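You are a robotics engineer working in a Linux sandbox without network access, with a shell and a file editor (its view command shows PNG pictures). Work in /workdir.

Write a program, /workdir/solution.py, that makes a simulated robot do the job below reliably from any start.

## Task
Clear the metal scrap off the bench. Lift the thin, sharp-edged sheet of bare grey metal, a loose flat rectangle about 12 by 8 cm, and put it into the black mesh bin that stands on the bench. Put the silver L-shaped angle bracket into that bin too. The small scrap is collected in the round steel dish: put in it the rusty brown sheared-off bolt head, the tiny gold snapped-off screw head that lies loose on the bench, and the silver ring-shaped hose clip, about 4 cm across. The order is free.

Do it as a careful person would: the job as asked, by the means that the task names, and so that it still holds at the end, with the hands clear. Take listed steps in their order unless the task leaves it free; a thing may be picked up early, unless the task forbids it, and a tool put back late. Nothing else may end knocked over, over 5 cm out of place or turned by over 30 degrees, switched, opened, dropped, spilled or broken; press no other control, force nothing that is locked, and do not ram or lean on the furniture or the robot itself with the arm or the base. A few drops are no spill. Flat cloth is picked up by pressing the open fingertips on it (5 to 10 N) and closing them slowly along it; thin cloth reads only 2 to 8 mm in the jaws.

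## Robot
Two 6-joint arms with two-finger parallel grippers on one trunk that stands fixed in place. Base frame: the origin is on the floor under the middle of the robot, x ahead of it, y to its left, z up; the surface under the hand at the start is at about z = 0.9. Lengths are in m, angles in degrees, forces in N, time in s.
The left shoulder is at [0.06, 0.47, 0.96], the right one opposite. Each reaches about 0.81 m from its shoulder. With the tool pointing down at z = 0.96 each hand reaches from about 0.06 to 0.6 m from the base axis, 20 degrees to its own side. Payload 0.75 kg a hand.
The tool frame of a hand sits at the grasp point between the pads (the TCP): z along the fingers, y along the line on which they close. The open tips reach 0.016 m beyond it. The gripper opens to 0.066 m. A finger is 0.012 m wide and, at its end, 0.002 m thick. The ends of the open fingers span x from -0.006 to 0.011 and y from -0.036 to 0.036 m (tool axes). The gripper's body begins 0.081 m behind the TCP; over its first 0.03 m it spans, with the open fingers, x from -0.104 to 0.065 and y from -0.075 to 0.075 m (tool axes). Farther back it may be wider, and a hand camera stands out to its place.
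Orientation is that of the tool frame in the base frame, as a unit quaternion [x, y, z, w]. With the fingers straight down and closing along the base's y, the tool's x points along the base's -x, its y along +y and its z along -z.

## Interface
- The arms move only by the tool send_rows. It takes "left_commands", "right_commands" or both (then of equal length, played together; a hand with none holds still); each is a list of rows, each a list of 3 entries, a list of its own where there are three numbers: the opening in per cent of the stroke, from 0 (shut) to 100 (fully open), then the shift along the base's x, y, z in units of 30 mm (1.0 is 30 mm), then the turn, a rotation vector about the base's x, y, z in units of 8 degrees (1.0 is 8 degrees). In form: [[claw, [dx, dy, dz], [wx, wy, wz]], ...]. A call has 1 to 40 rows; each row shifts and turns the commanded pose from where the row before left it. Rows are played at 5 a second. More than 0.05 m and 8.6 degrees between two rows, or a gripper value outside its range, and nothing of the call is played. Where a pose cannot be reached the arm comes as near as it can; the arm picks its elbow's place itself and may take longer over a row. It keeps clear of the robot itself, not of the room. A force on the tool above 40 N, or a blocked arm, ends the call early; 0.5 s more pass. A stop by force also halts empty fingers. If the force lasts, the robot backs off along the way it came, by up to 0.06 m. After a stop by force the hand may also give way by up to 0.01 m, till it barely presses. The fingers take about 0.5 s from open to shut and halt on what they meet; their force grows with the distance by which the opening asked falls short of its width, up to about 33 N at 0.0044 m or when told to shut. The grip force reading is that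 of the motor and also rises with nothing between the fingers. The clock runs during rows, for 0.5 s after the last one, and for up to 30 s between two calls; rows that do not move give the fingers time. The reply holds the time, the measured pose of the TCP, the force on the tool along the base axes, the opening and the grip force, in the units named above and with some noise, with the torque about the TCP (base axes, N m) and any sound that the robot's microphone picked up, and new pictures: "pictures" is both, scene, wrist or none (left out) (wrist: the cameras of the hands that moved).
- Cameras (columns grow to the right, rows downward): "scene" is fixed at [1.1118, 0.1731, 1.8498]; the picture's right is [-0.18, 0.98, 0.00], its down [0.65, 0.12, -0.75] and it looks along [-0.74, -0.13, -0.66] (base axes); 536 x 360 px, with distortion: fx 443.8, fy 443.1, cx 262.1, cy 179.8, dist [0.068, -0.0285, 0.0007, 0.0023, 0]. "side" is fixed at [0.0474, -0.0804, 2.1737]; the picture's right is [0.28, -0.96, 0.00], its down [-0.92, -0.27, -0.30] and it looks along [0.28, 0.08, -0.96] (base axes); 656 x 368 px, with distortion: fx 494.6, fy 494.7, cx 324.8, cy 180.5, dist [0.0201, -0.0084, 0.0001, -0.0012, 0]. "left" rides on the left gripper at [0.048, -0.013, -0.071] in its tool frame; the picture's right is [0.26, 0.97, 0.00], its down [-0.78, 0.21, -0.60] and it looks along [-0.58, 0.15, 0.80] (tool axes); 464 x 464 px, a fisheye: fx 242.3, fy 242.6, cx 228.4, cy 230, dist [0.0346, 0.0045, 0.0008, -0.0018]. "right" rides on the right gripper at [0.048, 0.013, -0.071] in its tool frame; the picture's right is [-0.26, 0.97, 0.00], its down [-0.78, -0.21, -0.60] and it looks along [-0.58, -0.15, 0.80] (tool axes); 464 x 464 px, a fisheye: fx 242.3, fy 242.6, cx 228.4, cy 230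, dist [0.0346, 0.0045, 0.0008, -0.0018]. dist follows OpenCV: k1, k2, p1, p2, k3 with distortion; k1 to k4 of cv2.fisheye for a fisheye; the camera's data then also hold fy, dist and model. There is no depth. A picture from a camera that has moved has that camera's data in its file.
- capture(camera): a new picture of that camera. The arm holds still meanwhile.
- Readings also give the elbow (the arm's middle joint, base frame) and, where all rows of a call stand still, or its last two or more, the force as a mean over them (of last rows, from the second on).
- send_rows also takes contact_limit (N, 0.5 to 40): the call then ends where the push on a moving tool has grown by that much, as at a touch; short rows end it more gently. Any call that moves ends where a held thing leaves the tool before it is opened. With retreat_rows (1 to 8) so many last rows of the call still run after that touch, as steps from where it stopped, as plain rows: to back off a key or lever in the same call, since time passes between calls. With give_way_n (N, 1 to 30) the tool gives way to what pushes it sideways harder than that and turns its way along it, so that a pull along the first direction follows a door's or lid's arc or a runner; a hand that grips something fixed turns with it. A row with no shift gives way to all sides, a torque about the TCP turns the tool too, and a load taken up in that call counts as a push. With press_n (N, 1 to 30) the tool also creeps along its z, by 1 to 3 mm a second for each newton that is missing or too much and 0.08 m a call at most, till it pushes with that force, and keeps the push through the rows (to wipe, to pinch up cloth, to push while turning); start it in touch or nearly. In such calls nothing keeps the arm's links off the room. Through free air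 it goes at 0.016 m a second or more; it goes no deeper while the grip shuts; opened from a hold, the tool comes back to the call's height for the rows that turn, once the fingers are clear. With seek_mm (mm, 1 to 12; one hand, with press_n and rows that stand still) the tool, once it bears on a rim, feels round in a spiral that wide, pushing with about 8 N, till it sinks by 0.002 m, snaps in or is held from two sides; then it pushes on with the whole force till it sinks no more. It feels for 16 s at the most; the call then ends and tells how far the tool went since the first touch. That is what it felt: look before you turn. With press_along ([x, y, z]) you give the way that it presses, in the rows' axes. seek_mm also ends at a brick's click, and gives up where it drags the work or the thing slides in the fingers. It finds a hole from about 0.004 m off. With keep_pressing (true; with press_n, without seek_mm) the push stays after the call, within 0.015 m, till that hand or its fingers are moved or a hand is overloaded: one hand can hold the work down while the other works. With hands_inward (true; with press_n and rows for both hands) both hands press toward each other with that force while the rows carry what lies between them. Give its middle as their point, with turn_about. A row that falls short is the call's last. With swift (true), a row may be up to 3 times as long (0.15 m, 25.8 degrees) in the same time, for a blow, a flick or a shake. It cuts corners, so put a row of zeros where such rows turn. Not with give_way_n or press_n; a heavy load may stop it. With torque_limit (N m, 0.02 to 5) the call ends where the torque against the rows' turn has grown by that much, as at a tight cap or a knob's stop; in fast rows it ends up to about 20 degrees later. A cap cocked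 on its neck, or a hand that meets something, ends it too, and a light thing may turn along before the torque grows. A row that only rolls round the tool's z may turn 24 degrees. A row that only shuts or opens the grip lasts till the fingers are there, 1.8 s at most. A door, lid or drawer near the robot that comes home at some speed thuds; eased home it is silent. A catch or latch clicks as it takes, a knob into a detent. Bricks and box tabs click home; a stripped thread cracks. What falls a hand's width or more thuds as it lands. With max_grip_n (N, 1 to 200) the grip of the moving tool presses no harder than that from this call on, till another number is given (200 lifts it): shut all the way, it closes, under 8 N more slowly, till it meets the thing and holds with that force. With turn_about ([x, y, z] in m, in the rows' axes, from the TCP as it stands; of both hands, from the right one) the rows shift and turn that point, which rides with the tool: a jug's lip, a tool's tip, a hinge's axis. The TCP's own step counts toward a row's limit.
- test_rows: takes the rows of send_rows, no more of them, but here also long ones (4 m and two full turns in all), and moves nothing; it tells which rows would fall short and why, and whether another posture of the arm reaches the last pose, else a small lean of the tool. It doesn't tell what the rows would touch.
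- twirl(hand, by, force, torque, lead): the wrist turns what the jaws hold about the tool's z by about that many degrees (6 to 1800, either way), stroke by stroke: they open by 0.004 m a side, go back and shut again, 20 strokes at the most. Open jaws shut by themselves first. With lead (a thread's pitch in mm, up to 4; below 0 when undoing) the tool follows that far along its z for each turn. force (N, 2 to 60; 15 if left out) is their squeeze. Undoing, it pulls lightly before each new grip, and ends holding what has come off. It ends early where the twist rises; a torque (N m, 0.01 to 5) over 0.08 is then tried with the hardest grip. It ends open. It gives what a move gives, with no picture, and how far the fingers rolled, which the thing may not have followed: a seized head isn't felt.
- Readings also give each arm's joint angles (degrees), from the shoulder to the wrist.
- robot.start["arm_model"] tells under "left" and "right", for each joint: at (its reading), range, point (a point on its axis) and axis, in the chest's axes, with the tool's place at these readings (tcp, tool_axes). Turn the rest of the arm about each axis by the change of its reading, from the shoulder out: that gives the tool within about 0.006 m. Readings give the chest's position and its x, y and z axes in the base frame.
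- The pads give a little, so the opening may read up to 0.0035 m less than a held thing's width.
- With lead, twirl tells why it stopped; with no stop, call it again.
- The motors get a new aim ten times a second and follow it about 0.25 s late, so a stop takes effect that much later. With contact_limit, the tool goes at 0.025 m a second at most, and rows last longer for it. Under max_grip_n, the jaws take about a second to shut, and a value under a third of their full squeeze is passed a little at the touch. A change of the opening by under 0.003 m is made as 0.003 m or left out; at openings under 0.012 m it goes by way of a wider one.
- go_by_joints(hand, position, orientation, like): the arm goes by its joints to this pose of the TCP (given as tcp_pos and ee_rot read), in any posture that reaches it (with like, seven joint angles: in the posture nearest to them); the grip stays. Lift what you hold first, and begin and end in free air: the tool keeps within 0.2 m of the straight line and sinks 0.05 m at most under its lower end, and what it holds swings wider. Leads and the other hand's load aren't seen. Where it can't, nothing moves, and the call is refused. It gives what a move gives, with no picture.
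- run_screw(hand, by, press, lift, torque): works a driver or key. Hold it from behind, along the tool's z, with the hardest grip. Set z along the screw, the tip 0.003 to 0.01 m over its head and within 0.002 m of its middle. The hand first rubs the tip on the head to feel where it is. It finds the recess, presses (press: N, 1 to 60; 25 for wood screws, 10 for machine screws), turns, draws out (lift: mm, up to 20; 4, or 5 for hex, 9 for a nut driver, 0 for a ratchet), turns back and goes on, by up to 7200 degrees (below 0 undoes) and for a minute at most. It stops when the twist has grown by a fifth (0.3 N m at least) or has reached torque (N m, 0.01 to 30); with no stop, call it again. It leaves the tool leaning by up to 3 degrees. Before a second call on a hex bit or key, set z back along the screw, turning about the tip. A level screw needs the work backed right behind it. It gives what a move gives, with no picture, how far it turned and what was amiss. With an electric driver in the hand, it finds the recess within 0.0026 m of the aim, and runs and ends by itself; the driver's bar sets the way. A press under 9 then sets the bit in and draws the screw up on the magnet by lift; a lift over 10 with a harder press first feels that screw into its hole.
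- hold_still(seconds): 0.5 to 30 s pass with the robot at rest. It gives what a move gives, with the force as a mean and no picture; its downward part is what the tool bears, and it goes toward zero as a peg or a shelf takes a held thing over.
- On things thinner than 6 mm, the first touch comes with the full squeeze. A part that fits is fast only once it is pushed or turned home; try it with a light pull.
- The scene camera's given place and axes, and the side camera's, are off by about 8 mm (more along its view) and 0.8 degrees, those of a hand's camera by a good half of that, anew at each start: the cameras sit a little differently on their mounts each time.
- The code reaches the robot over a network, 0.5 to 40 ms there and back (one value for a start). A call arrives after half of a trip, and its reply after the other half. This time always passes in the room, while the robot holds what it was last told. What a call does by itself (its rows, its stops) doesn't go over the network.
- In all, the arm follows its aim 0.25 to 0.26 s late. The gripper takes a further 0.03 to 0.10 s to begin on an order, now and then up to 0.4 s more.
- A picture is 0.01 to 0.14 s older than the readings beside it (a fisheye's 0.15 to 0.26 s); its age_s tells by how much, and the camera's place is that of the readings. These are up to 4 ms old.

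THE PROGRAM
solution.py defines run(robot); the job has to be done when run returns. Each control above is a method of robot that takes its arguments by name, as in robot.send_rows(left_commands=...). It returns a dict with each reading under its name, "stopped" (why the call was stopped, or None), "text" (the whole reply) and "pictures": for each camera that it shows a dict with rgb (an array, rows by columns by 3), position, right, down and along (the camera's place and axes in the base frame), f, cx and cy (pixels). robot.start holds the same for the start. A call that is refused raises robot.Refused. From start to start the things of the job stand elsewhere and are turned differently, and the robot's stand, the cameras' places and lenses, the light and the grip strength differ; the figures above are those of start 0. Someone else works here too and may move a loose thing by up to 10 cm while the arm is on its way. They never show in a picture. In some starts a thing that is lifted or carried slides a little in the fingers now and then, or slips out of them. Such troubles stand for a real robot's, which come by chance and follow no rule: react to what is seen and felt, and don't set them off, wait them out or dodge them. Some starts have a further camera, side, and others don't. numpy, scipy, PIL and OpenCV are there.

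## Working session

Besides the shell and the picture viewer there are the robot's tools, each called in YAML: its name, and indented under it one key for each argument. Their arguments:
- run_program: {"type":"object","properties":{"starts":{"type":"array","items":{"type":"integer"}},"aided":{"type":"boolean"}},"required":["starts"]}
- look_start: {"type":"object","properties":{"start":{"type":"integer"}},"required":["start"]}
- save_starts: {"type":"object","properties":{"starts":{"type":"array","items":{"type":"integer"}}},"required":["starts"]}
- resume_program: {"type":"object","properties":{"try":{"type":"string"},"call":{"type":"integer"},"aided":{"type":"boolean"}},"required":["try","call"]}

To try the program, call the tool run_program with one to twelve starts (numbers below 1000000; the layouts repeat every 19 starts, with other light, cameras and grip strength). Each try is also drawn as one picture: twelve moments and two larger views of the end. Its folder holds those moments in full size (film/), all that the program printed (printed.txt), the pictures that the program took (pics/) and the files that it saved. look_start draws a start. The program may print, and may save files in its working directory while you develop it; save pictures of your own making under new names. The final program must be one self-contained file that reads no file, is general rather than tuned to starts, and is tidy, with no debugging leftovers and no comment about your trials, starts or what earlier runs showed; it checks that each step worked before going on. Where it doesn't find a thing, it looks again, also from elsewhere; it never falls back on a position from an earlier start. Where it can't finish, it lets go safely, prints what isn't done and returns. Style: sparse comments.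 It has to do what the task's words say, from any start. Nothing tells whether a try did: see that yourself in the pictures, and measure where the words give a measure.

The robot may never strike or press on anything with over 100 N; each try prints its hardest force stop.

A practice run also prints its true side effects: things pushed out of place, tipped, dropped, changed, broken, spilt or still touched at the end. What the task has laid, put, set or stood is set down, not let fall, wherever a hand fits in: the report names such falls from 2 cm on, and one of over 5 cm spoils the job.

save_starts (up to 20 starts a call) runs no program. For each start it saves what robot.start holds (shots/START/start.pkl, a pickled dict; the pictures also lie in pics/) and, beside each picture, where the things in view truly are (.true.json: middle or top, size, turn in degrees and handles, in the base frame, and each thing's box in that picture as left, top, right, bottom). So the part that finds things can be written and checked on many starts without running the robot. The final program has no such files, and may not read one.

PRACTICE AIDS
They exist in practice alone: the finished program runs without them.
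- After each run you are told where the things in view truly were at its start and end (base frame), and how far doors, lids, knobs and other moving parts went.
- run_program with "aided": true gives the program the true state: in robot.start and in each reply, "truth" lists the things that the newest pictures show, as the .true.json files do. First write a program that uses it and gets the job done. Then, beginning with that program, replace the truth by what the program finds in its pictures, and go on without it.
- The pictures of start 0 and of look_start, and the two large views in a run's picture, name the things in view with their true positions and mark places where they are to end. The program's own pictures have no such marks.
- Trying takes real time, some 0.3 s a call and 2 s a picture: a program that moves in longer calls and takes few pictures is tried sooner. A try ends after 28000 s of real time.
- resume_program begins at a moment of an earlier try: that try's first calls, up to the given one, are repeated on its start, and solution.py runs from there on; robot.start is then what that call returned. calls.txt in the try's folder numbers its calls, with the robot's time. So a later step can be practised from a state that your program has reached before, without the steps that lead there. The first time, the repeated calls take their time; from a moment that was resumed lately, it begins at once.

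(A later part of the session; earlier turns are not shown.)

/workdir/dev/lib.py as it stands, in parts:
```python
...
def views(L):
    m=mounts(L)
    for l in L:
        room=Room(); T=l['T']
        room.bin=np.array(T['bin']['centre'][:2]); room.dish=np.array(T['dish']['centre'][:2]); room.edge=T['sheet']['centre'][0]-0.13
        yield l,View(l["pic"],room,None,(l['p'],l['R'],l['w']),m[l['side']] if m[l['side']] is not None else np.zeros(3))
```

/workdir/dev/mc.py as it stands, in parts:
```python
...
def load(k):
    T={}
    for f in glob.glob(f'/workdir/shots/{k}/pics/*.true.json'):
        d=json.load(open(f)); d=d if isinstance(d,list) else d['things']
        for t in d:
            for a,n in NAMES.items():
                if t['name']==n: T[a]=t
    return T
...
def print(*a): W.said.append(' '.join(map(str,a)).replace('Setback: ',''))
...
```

View /workdir/pics/a.png

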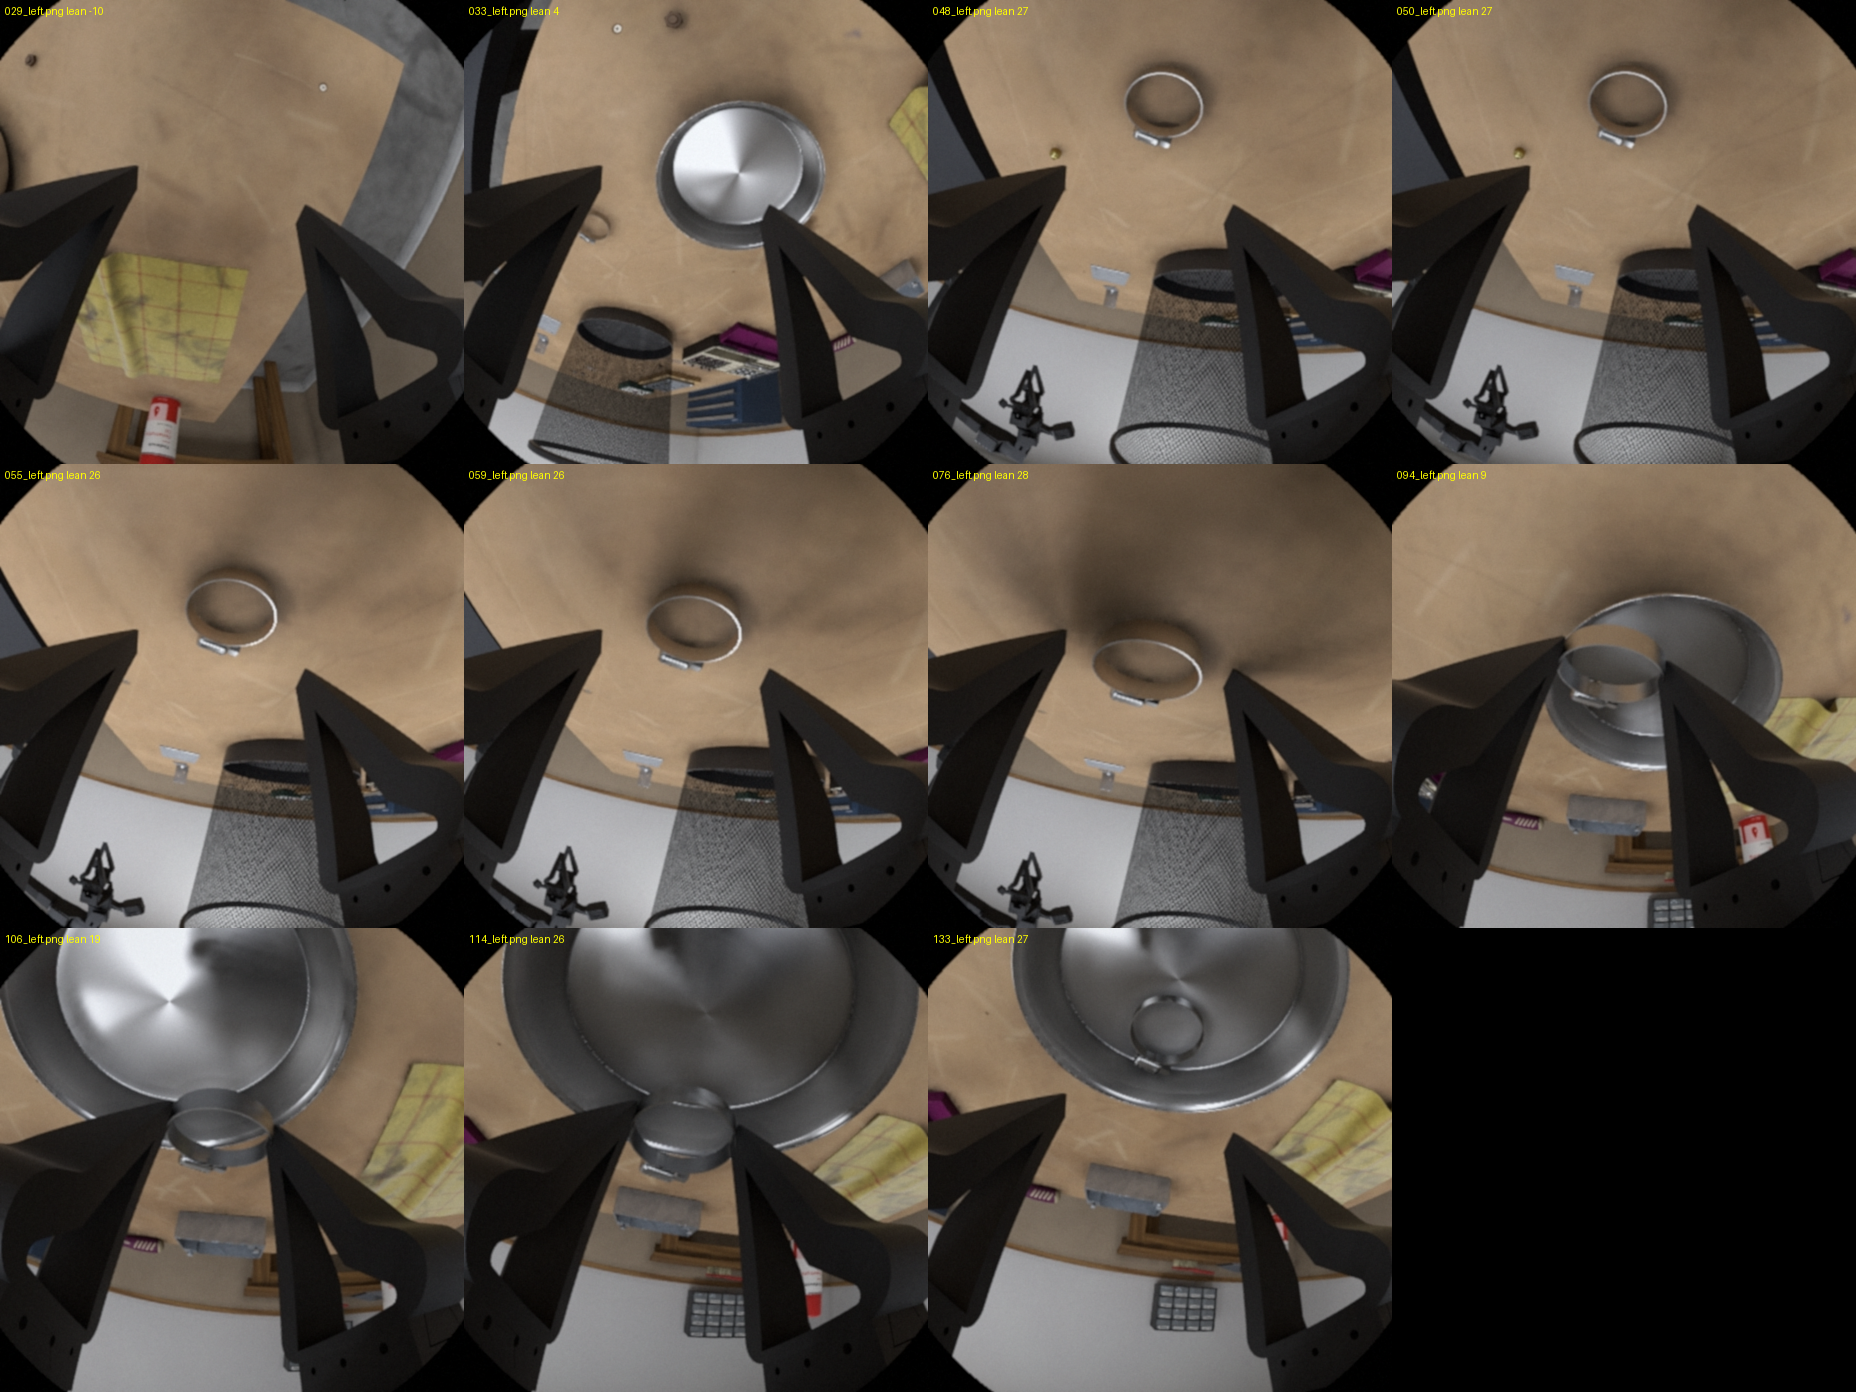

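```bash
cd /workdir && ls runs/035_start529/film; sed -n '70,100p' runs/035_start529/calls.txt | tr '\n' ';'; grep -n " feel " runs/035_start529/log.txt | sed -n 8,30p | cut -c1-100; python - <<'E'
from PIL import Image, ImageDraw
import glob,os
fs=sorted(glob.glob('/workdir/runs/035_start529/pics/*scene.png'))[:3]+sorted(glob.glob('/workdir/runs/035_start529/film/*'))[:6]
im=Image.new('RGB',(3*600,3*400))
for i,f in enumerate(fs):
    p=Image.open(f).convert('RGB'); p=p.resize((600,int(600*p.size[1]/p.size[0])))
    ImageDraw.Draw(p).text((5,5),os.path.basename(f),fill=(255,255,0))
    im.paste(p,((i%3)*600,(i//3)*400))
im.save('/workdir/pics/a.png')
E
```

```text
00_0s.png
01_31s.png
02_62s.png
03_98s.png
04_118s.png
05_147s.png
06_188s.png
07_229s.png
08_288s.png
09_362s.png
10_448s.png
11_499s.png
70 135.1 s send_rows;71 136.3 s send_rows;72 137.4 s send_rows;73 138.6 s send_rows;74 139.7 s send_rows;75 140.7 s hold_still;76 140.8 s capture;77 142.6 s send_rows;78 143.5 s send_rows;79 144.7 s send_rows;80 145.8 s send_rows;81 146.9 s send_rows;82 148.1 s send_rows;83 149.2 s send_rows;84 150.3 s send_rows;85 151.6 s send_rows;86 152.6 s hold_still;87 152.7 s capture;88 154.1 s send_rows;89 155.2 s send_rows;90 156.2 s send_rows;91 157.1 s send_rows;92 158.0 s send_rows;93 159.1 s hold_still;94 159.1 s capture;95 160.3 s send_rows;96 161.2 s send_rows;97 162.2 s send_rows;98 163.1 s send_rows;99 164.1 s send_rows;100 165.0 s send_rows;27:53 feel 8.9 [  -0.6 -926.3    5.3] [0.7 0.4 0. ]
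28:54 feel 5.2 [  -1.3 -922.6    6. ] [0.9 0.2 0. ]
29:55 feel 3.4 [  -0.1 -920.8    5.8] [ 1.3 -0.1  0. ]
30:56 feel -0.4 [  -0.9 -917.     3.9] [ 1.5 -0.3  0. ]
31:57 feel -0.6 [   1.9 -916.8    7.8] [0.5 0.4 0. ]
32:58 feel -0.8 [   4.7 -916.6   13.3] [-0.7  0.8  0. ]
64:95 feel 33.7 [  -1.3 -965.1    6.8] [0.5 1.7 0. ]
65:96 feel 22.9 [  -4.2 -954.3    4.7] [1.1 0.9 0. ]
66:97 feel 19.1 [  -5.  -950.5    6.2] [ 0.6 -0.3  0. ]
67:98 feel 16.7 [  -4.4 -948.1    3.9] [-0.4 -0.6  0. ]
68:99 feel 14.4 [  -3.7 -945.8    5.6] [-0.7 -0.5  0. ]
69:100 feel 12.3 [  -2.8 -943.7    5.7] [-0.9 -0.7  0. ]
70:101 feel 8.6 [  -3.5 -940.     7.4] [-0.3 -0.6  0. ]
71:102 feel 6.3 [  -2.8 -937.7    8.4] [ 0.5 -0.1  0. ]
72:103 feel 5.6 [  -0.5 -937.    13.6] [0.  0.3 0. ]
73:104 feel 5.5 [   2.4 -936.9   14.4] [-0.1  0.5  0. ]
92:153 feel 25.7 [   3.7 -945.7    6.1] [-3.1  0.5  0. ]
93:154 feel 18.2 [   3.  -938.2    5.7] [-1.1  0.6  0. ]
94:155 feel 14.4 [   2.3 -934.4    6.4] [-0.2  0.7  0. ]
95:156 feel 12.7 [   3.6 -932.7    6.8] [0.6 0.5 0. ]
96:157 feel 8.7 [   2.6 -928.7    6.6] [0.1 0.6 0. ]
97:158 feel 6.3 [   3.2 -926.3    5.8] [0.1 0.3 0. ]
98:159 feel 2.5 [   2.4 -922.5    5.7] [ 0.4 -0.6  0. ]
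```

View /workdir/pics/a.png

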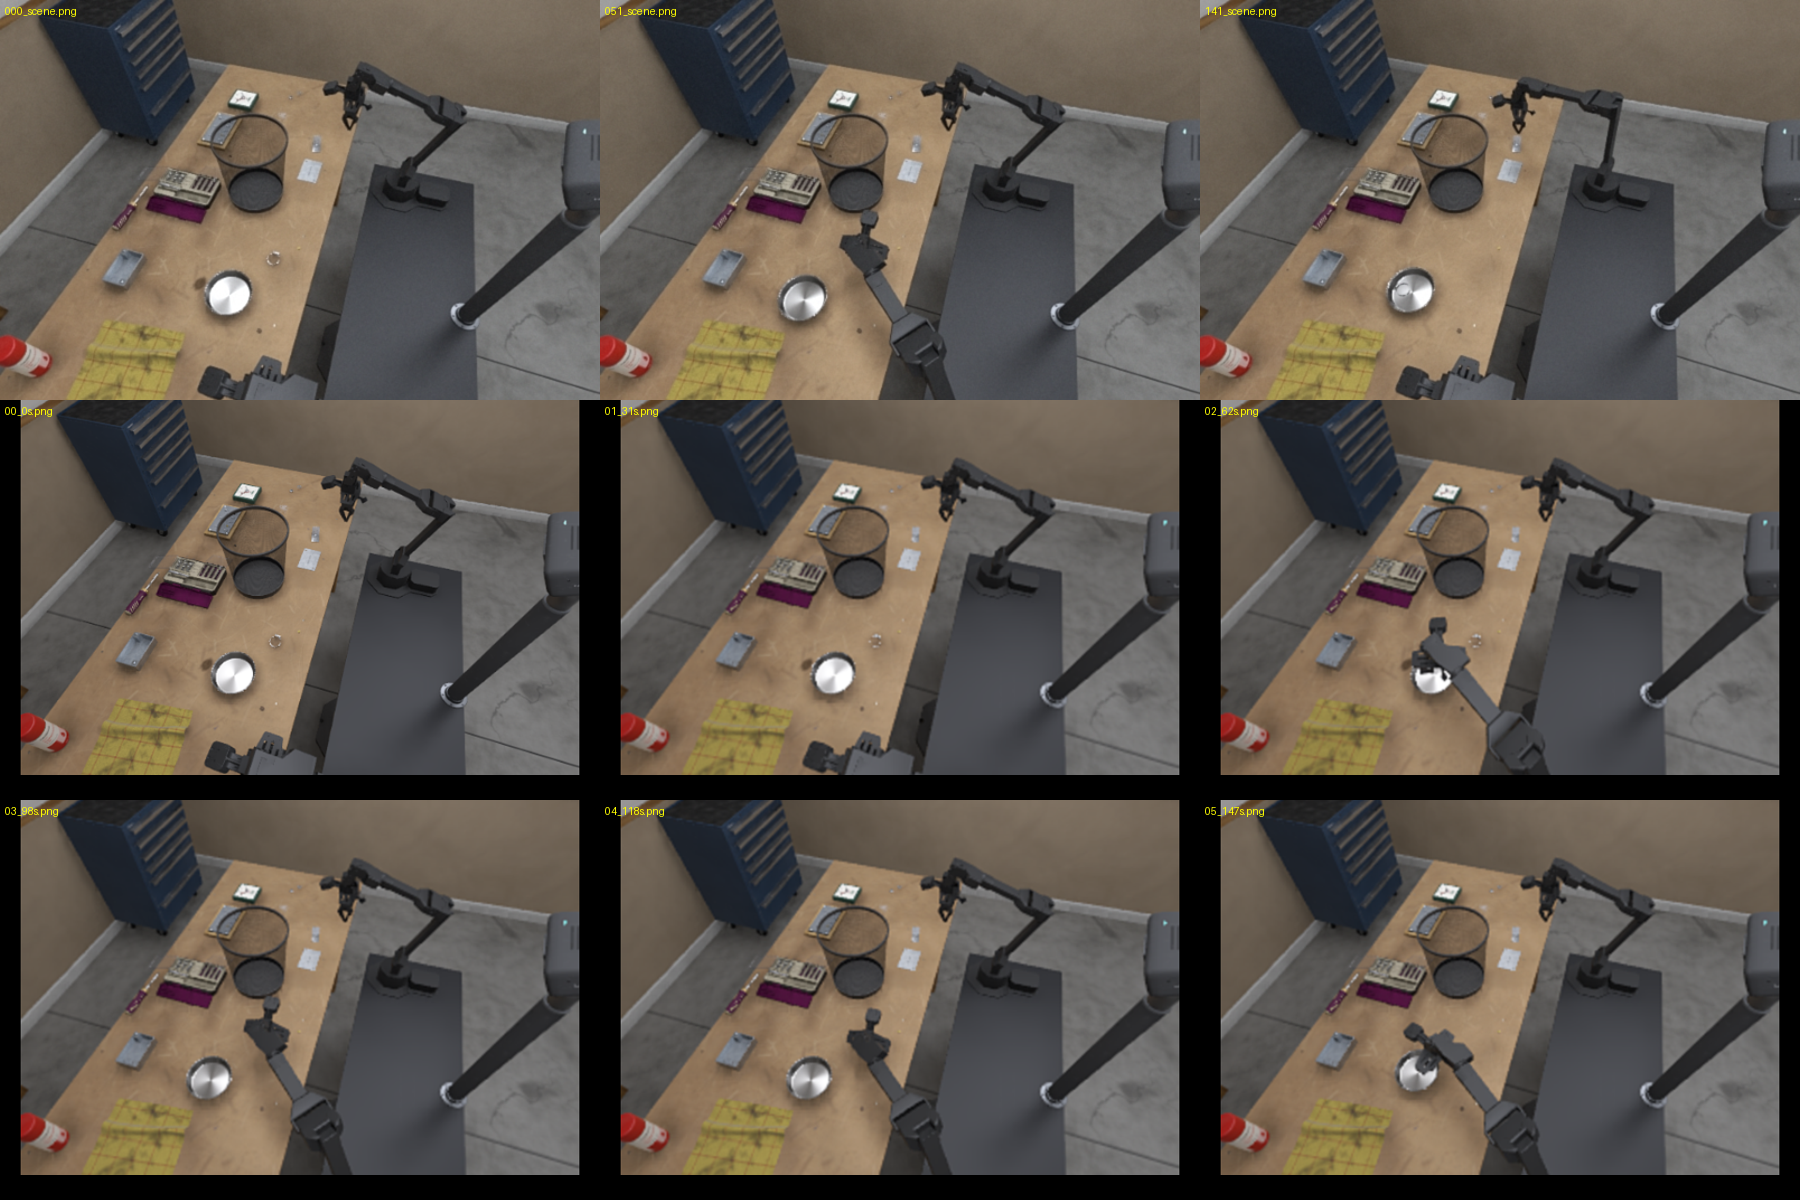

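```bash
cd /workdir && sed -n '20,42p' runs/035_start529/calls.txt | tr '\n' ';'; echo; grep -v " feel " runs/035_start529/log.txt | cut -c1-110 | head -22; grep -v " feel " runs/033_start529/log.txt | cut -c1-110 | head -22; python - <<'E'
import pickle,sys,numpy as np
np.set_printoptions(suppress=True,precision=3,linewidth=160)
V=pickle.load(open('/workdir/runs/035_start529/views.pkl','rb'))
for k in sorted(V):
    v=V[k]
    if v['hand'] is not None and 15<k<62: print(k,v['hand'][0],v['hand'][1][:,2],v['hand'][1][:,0],v['room']['dish'])
E
```

```text
20 54.9 s send_rows;21 56.0 s hold_still;22 56.0 s capture;23 62.0 s send_rows;24 63.0 s hold_still;25 63.0 s capture;26 69.4 s send_rows;27 72.4 s send_rows;28 73.4 s hold_still;29 73.5 s capture;30 84.1 s send_rows;31 85.1 s hold_still;32 85.2 s capture;33 92.5 s send_rows;34 97.2 s send_rows;35 98.2 s hold_still;36 98.3 s capture;37 99.4 s hold_still;38 99.4 s capture;39 99.6 s capture;40 101.2 s send_rows;41 102.3 s send_rows;42 103.3 s hold_still;
0 wood [0.161 0.23  4.968]
0 wood [0.178 0.221 4.897]
0 wood [0.163 0.221 4.917]
0 wood [0.151 0.226 4.986]
3 search left [0.39 0.1  1.07] {'bolt': [0.41 , 0.257], 0.92, 'screw': [ 0.381, -0.049], 0.83, 'bracket': [ 0.
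7 search right [ 0.32 -0.3   1.07] {'bolt': [0.41 , 0.257], 0.92, 'screw': [ 0.381, -0.049], 0.83, 'bracket': 
11 search left [0.4  0.4  1.07] {'bolt': [0.41 , 0.257], 0.92, 'screw': [ 0.381, -0.049], 0.83, 'bracket': [ 0
15 search right [ 0.32 -0.1   1.07] {'bolt': [0.41 , 0.257], 0.92, 'screw': [ 0.381, -0.049], 0.83, 'bracket':
18 search right [ 0.47 -0.5   1.07] {'bolt': [0.41 , 0.257], 0.92, 'screw': [ 0.381, -0.049], 0.83, 'bracket':
22 search left [0.47 0.5  1.07] {'bolt': [0.41 , 0.257], 0.92, 'screw': [ 0.381, -0.049], 0.83, 'bracket': [ 0
25 search left [0.47 0.2  1.07] {'bolt': [0.41 , 0.257], 0.92, 'screw': [ 0.381, -0.049], 0.83, 'bracket': [ 0
29 search right [ 0.47 -0.5   1.07] {'bolt': [0.41 , 0.257], 0.92, 'screw': [ 0.381, -0.049], 0.83, 'bracket':
32 search right [ 0.4  -0.    1.07] {'clip': [0.445, 0.017], 0.68, 'bolt': [0.41 , 0.257], 0.92, 'screw': [ 0.
32 hover clip left 5.9 [0.445 0.019 0.917] 28.0 -90.0 0
36 steady clip [0.4438, 0.0226], 0.84, 265, None
38 steady clip [0.4439, 0.0226], 0.84, 265, None
39 check bin [ 0.612, -0.259], 0.86 {'bin': [ 0.61215668, -0.25896941], 'dish': [0.543, 0.177]} [ 0.605 -0.253
43 aim clip [0.4432 0.0256 0.949 ] [0.4426, 0.0241], 0.78, 265
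46 aim clip [0.4425 0.0265 0.9399] [0.4426, 0.024 ], 0.75, 265
61 aim clip [0.4429 0.025  0.9168] [0.4426, 0.0233], 0.57, 265
61 miss [ 0.  -0.3 -0. ]
62 gentle 0.0398 [-6.6  7.2  2.7]
0 wood [0.161 0.23  4.968]
0 wood [0.178 0.221 4.897]
0 wood [0.163 0.221 4.917]
0 wood [0.151 0.226 4.986]
3 search left [0.39 0.1  1.07] {'bolt': [0.41 , 0.256], 0.91, 'screw': [ 0.381, -0.049], 0.86, 'bracket': [ 0.
7 search right [ 0.32 -0.3   1.07] {'bolt': [0.41 , 0.256], 0.91, 'screw': [ 0.381, -0.049], 0.86, 'bracket': 
11 search left [0.4  0.4  1.07] {'bolt': [0.41 , 0.256], 0.91, 'screw': [ 0.381, -0.049], 0.86, 'bracket': [ 0
15 search right [ 0.4  -0.1   1.07] {'clip': [0.44 , 0.015], 0.71, 'bolt': [0.41 , 0.256], 0.91, 'screw': [ 0.
15 hover clip left 4.2 [0.44  0.014 0.917] 20.0 -67.0 0
19 steady clip [0.4445, 0.0177], 0.85, 265, None
21 steady clip [0.4444, 0.018 ], 0.83, 265, None
22 check bin [ 0.612, -0.258], 0.85 {'bin': [ 0.61215668, -0.25896941], 'dish': [0.543, 0.177]} [ 0.604 -0.256
26 aim clip [0.443  0.0178 0.9617] [0.4434, 0.0181], 0.78, 270
29 aim clip [0.443  0.0178 0.9402] [0.4425, 0.0185], 0.76, 270
40 aim clip [0.4434 0.0186 0.9181] [0.4422, 0.0182], 0.73, 270
40 miss [-0.2 -1.3  0.1]
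41 gentle 0.0414 [-5.1  8.1  3.6]
42 grip clip 0.0409 [-4.4  7.6  3.8]
45 gate [0.413 0.068 0.974] [0.415 0.069 0.976] [0.527 0.182]
46 skim 0.161 [133.7 113.    0.7] [ 18.4 -21.6   5.3]
47 skim 0.138 [116.6  97.4  -1.4] [ 15.9 -19.8   3.9]
48 skim 0.115 [99.1 81.9 -3.2] [-2.8  1.9 -4.2]
18 [ 0.47  -0.5    1.068] [-0.165  0.013 -0.986] [-0.984  0.065  0.166] [0.527 0.182]
22 [0.469 0.499 1.063] [-0.181 -0.016 -0.983] [-0.981 -0.067  0.182] [0.527 0.182]
25 [0.473 0.204 1.059] [ 0.017 -0.079 -0.997] [-0.373  0.924 -0.079] [0.527 0.182]
29 [ 0.471 -0.502  1.066] [-0.06   0.155 -0.986] [-0.268  0.949  0.166] [0.539 0.189]
32 [ 0.396 -0.002  1.064] [ 0.2    0.276 -0.94 ] [-0.555 -0.759 -0.341] [0.539 0.189]
36 [0.446 0.024 0.982] [-0.015 -0.462 -0.887] [-0.011  0.887 -0.462] [0.539 0.189]
38 [0.446 0.024 0.982] [-0.012 -0.462 -0.887] [-0.01   0.887 -0.462] [0.539 0.189]
43 [0.443 0.026 0.949] [-0.016 -0.46  -0.888] [-0.013  0.888 -0.46 ] [0.539 0.189]
46 [0.443 0.026 0.94 ] [-0.017 -0.46  -0.888] [-0.01   0.888 -0.46 ] [0.539 0.189]
61 [0.443 0.025 0.917] [-0.007 -0.476 -0.88 ] [-0.003  0.88  -0.476] [0.539 0.189]
```

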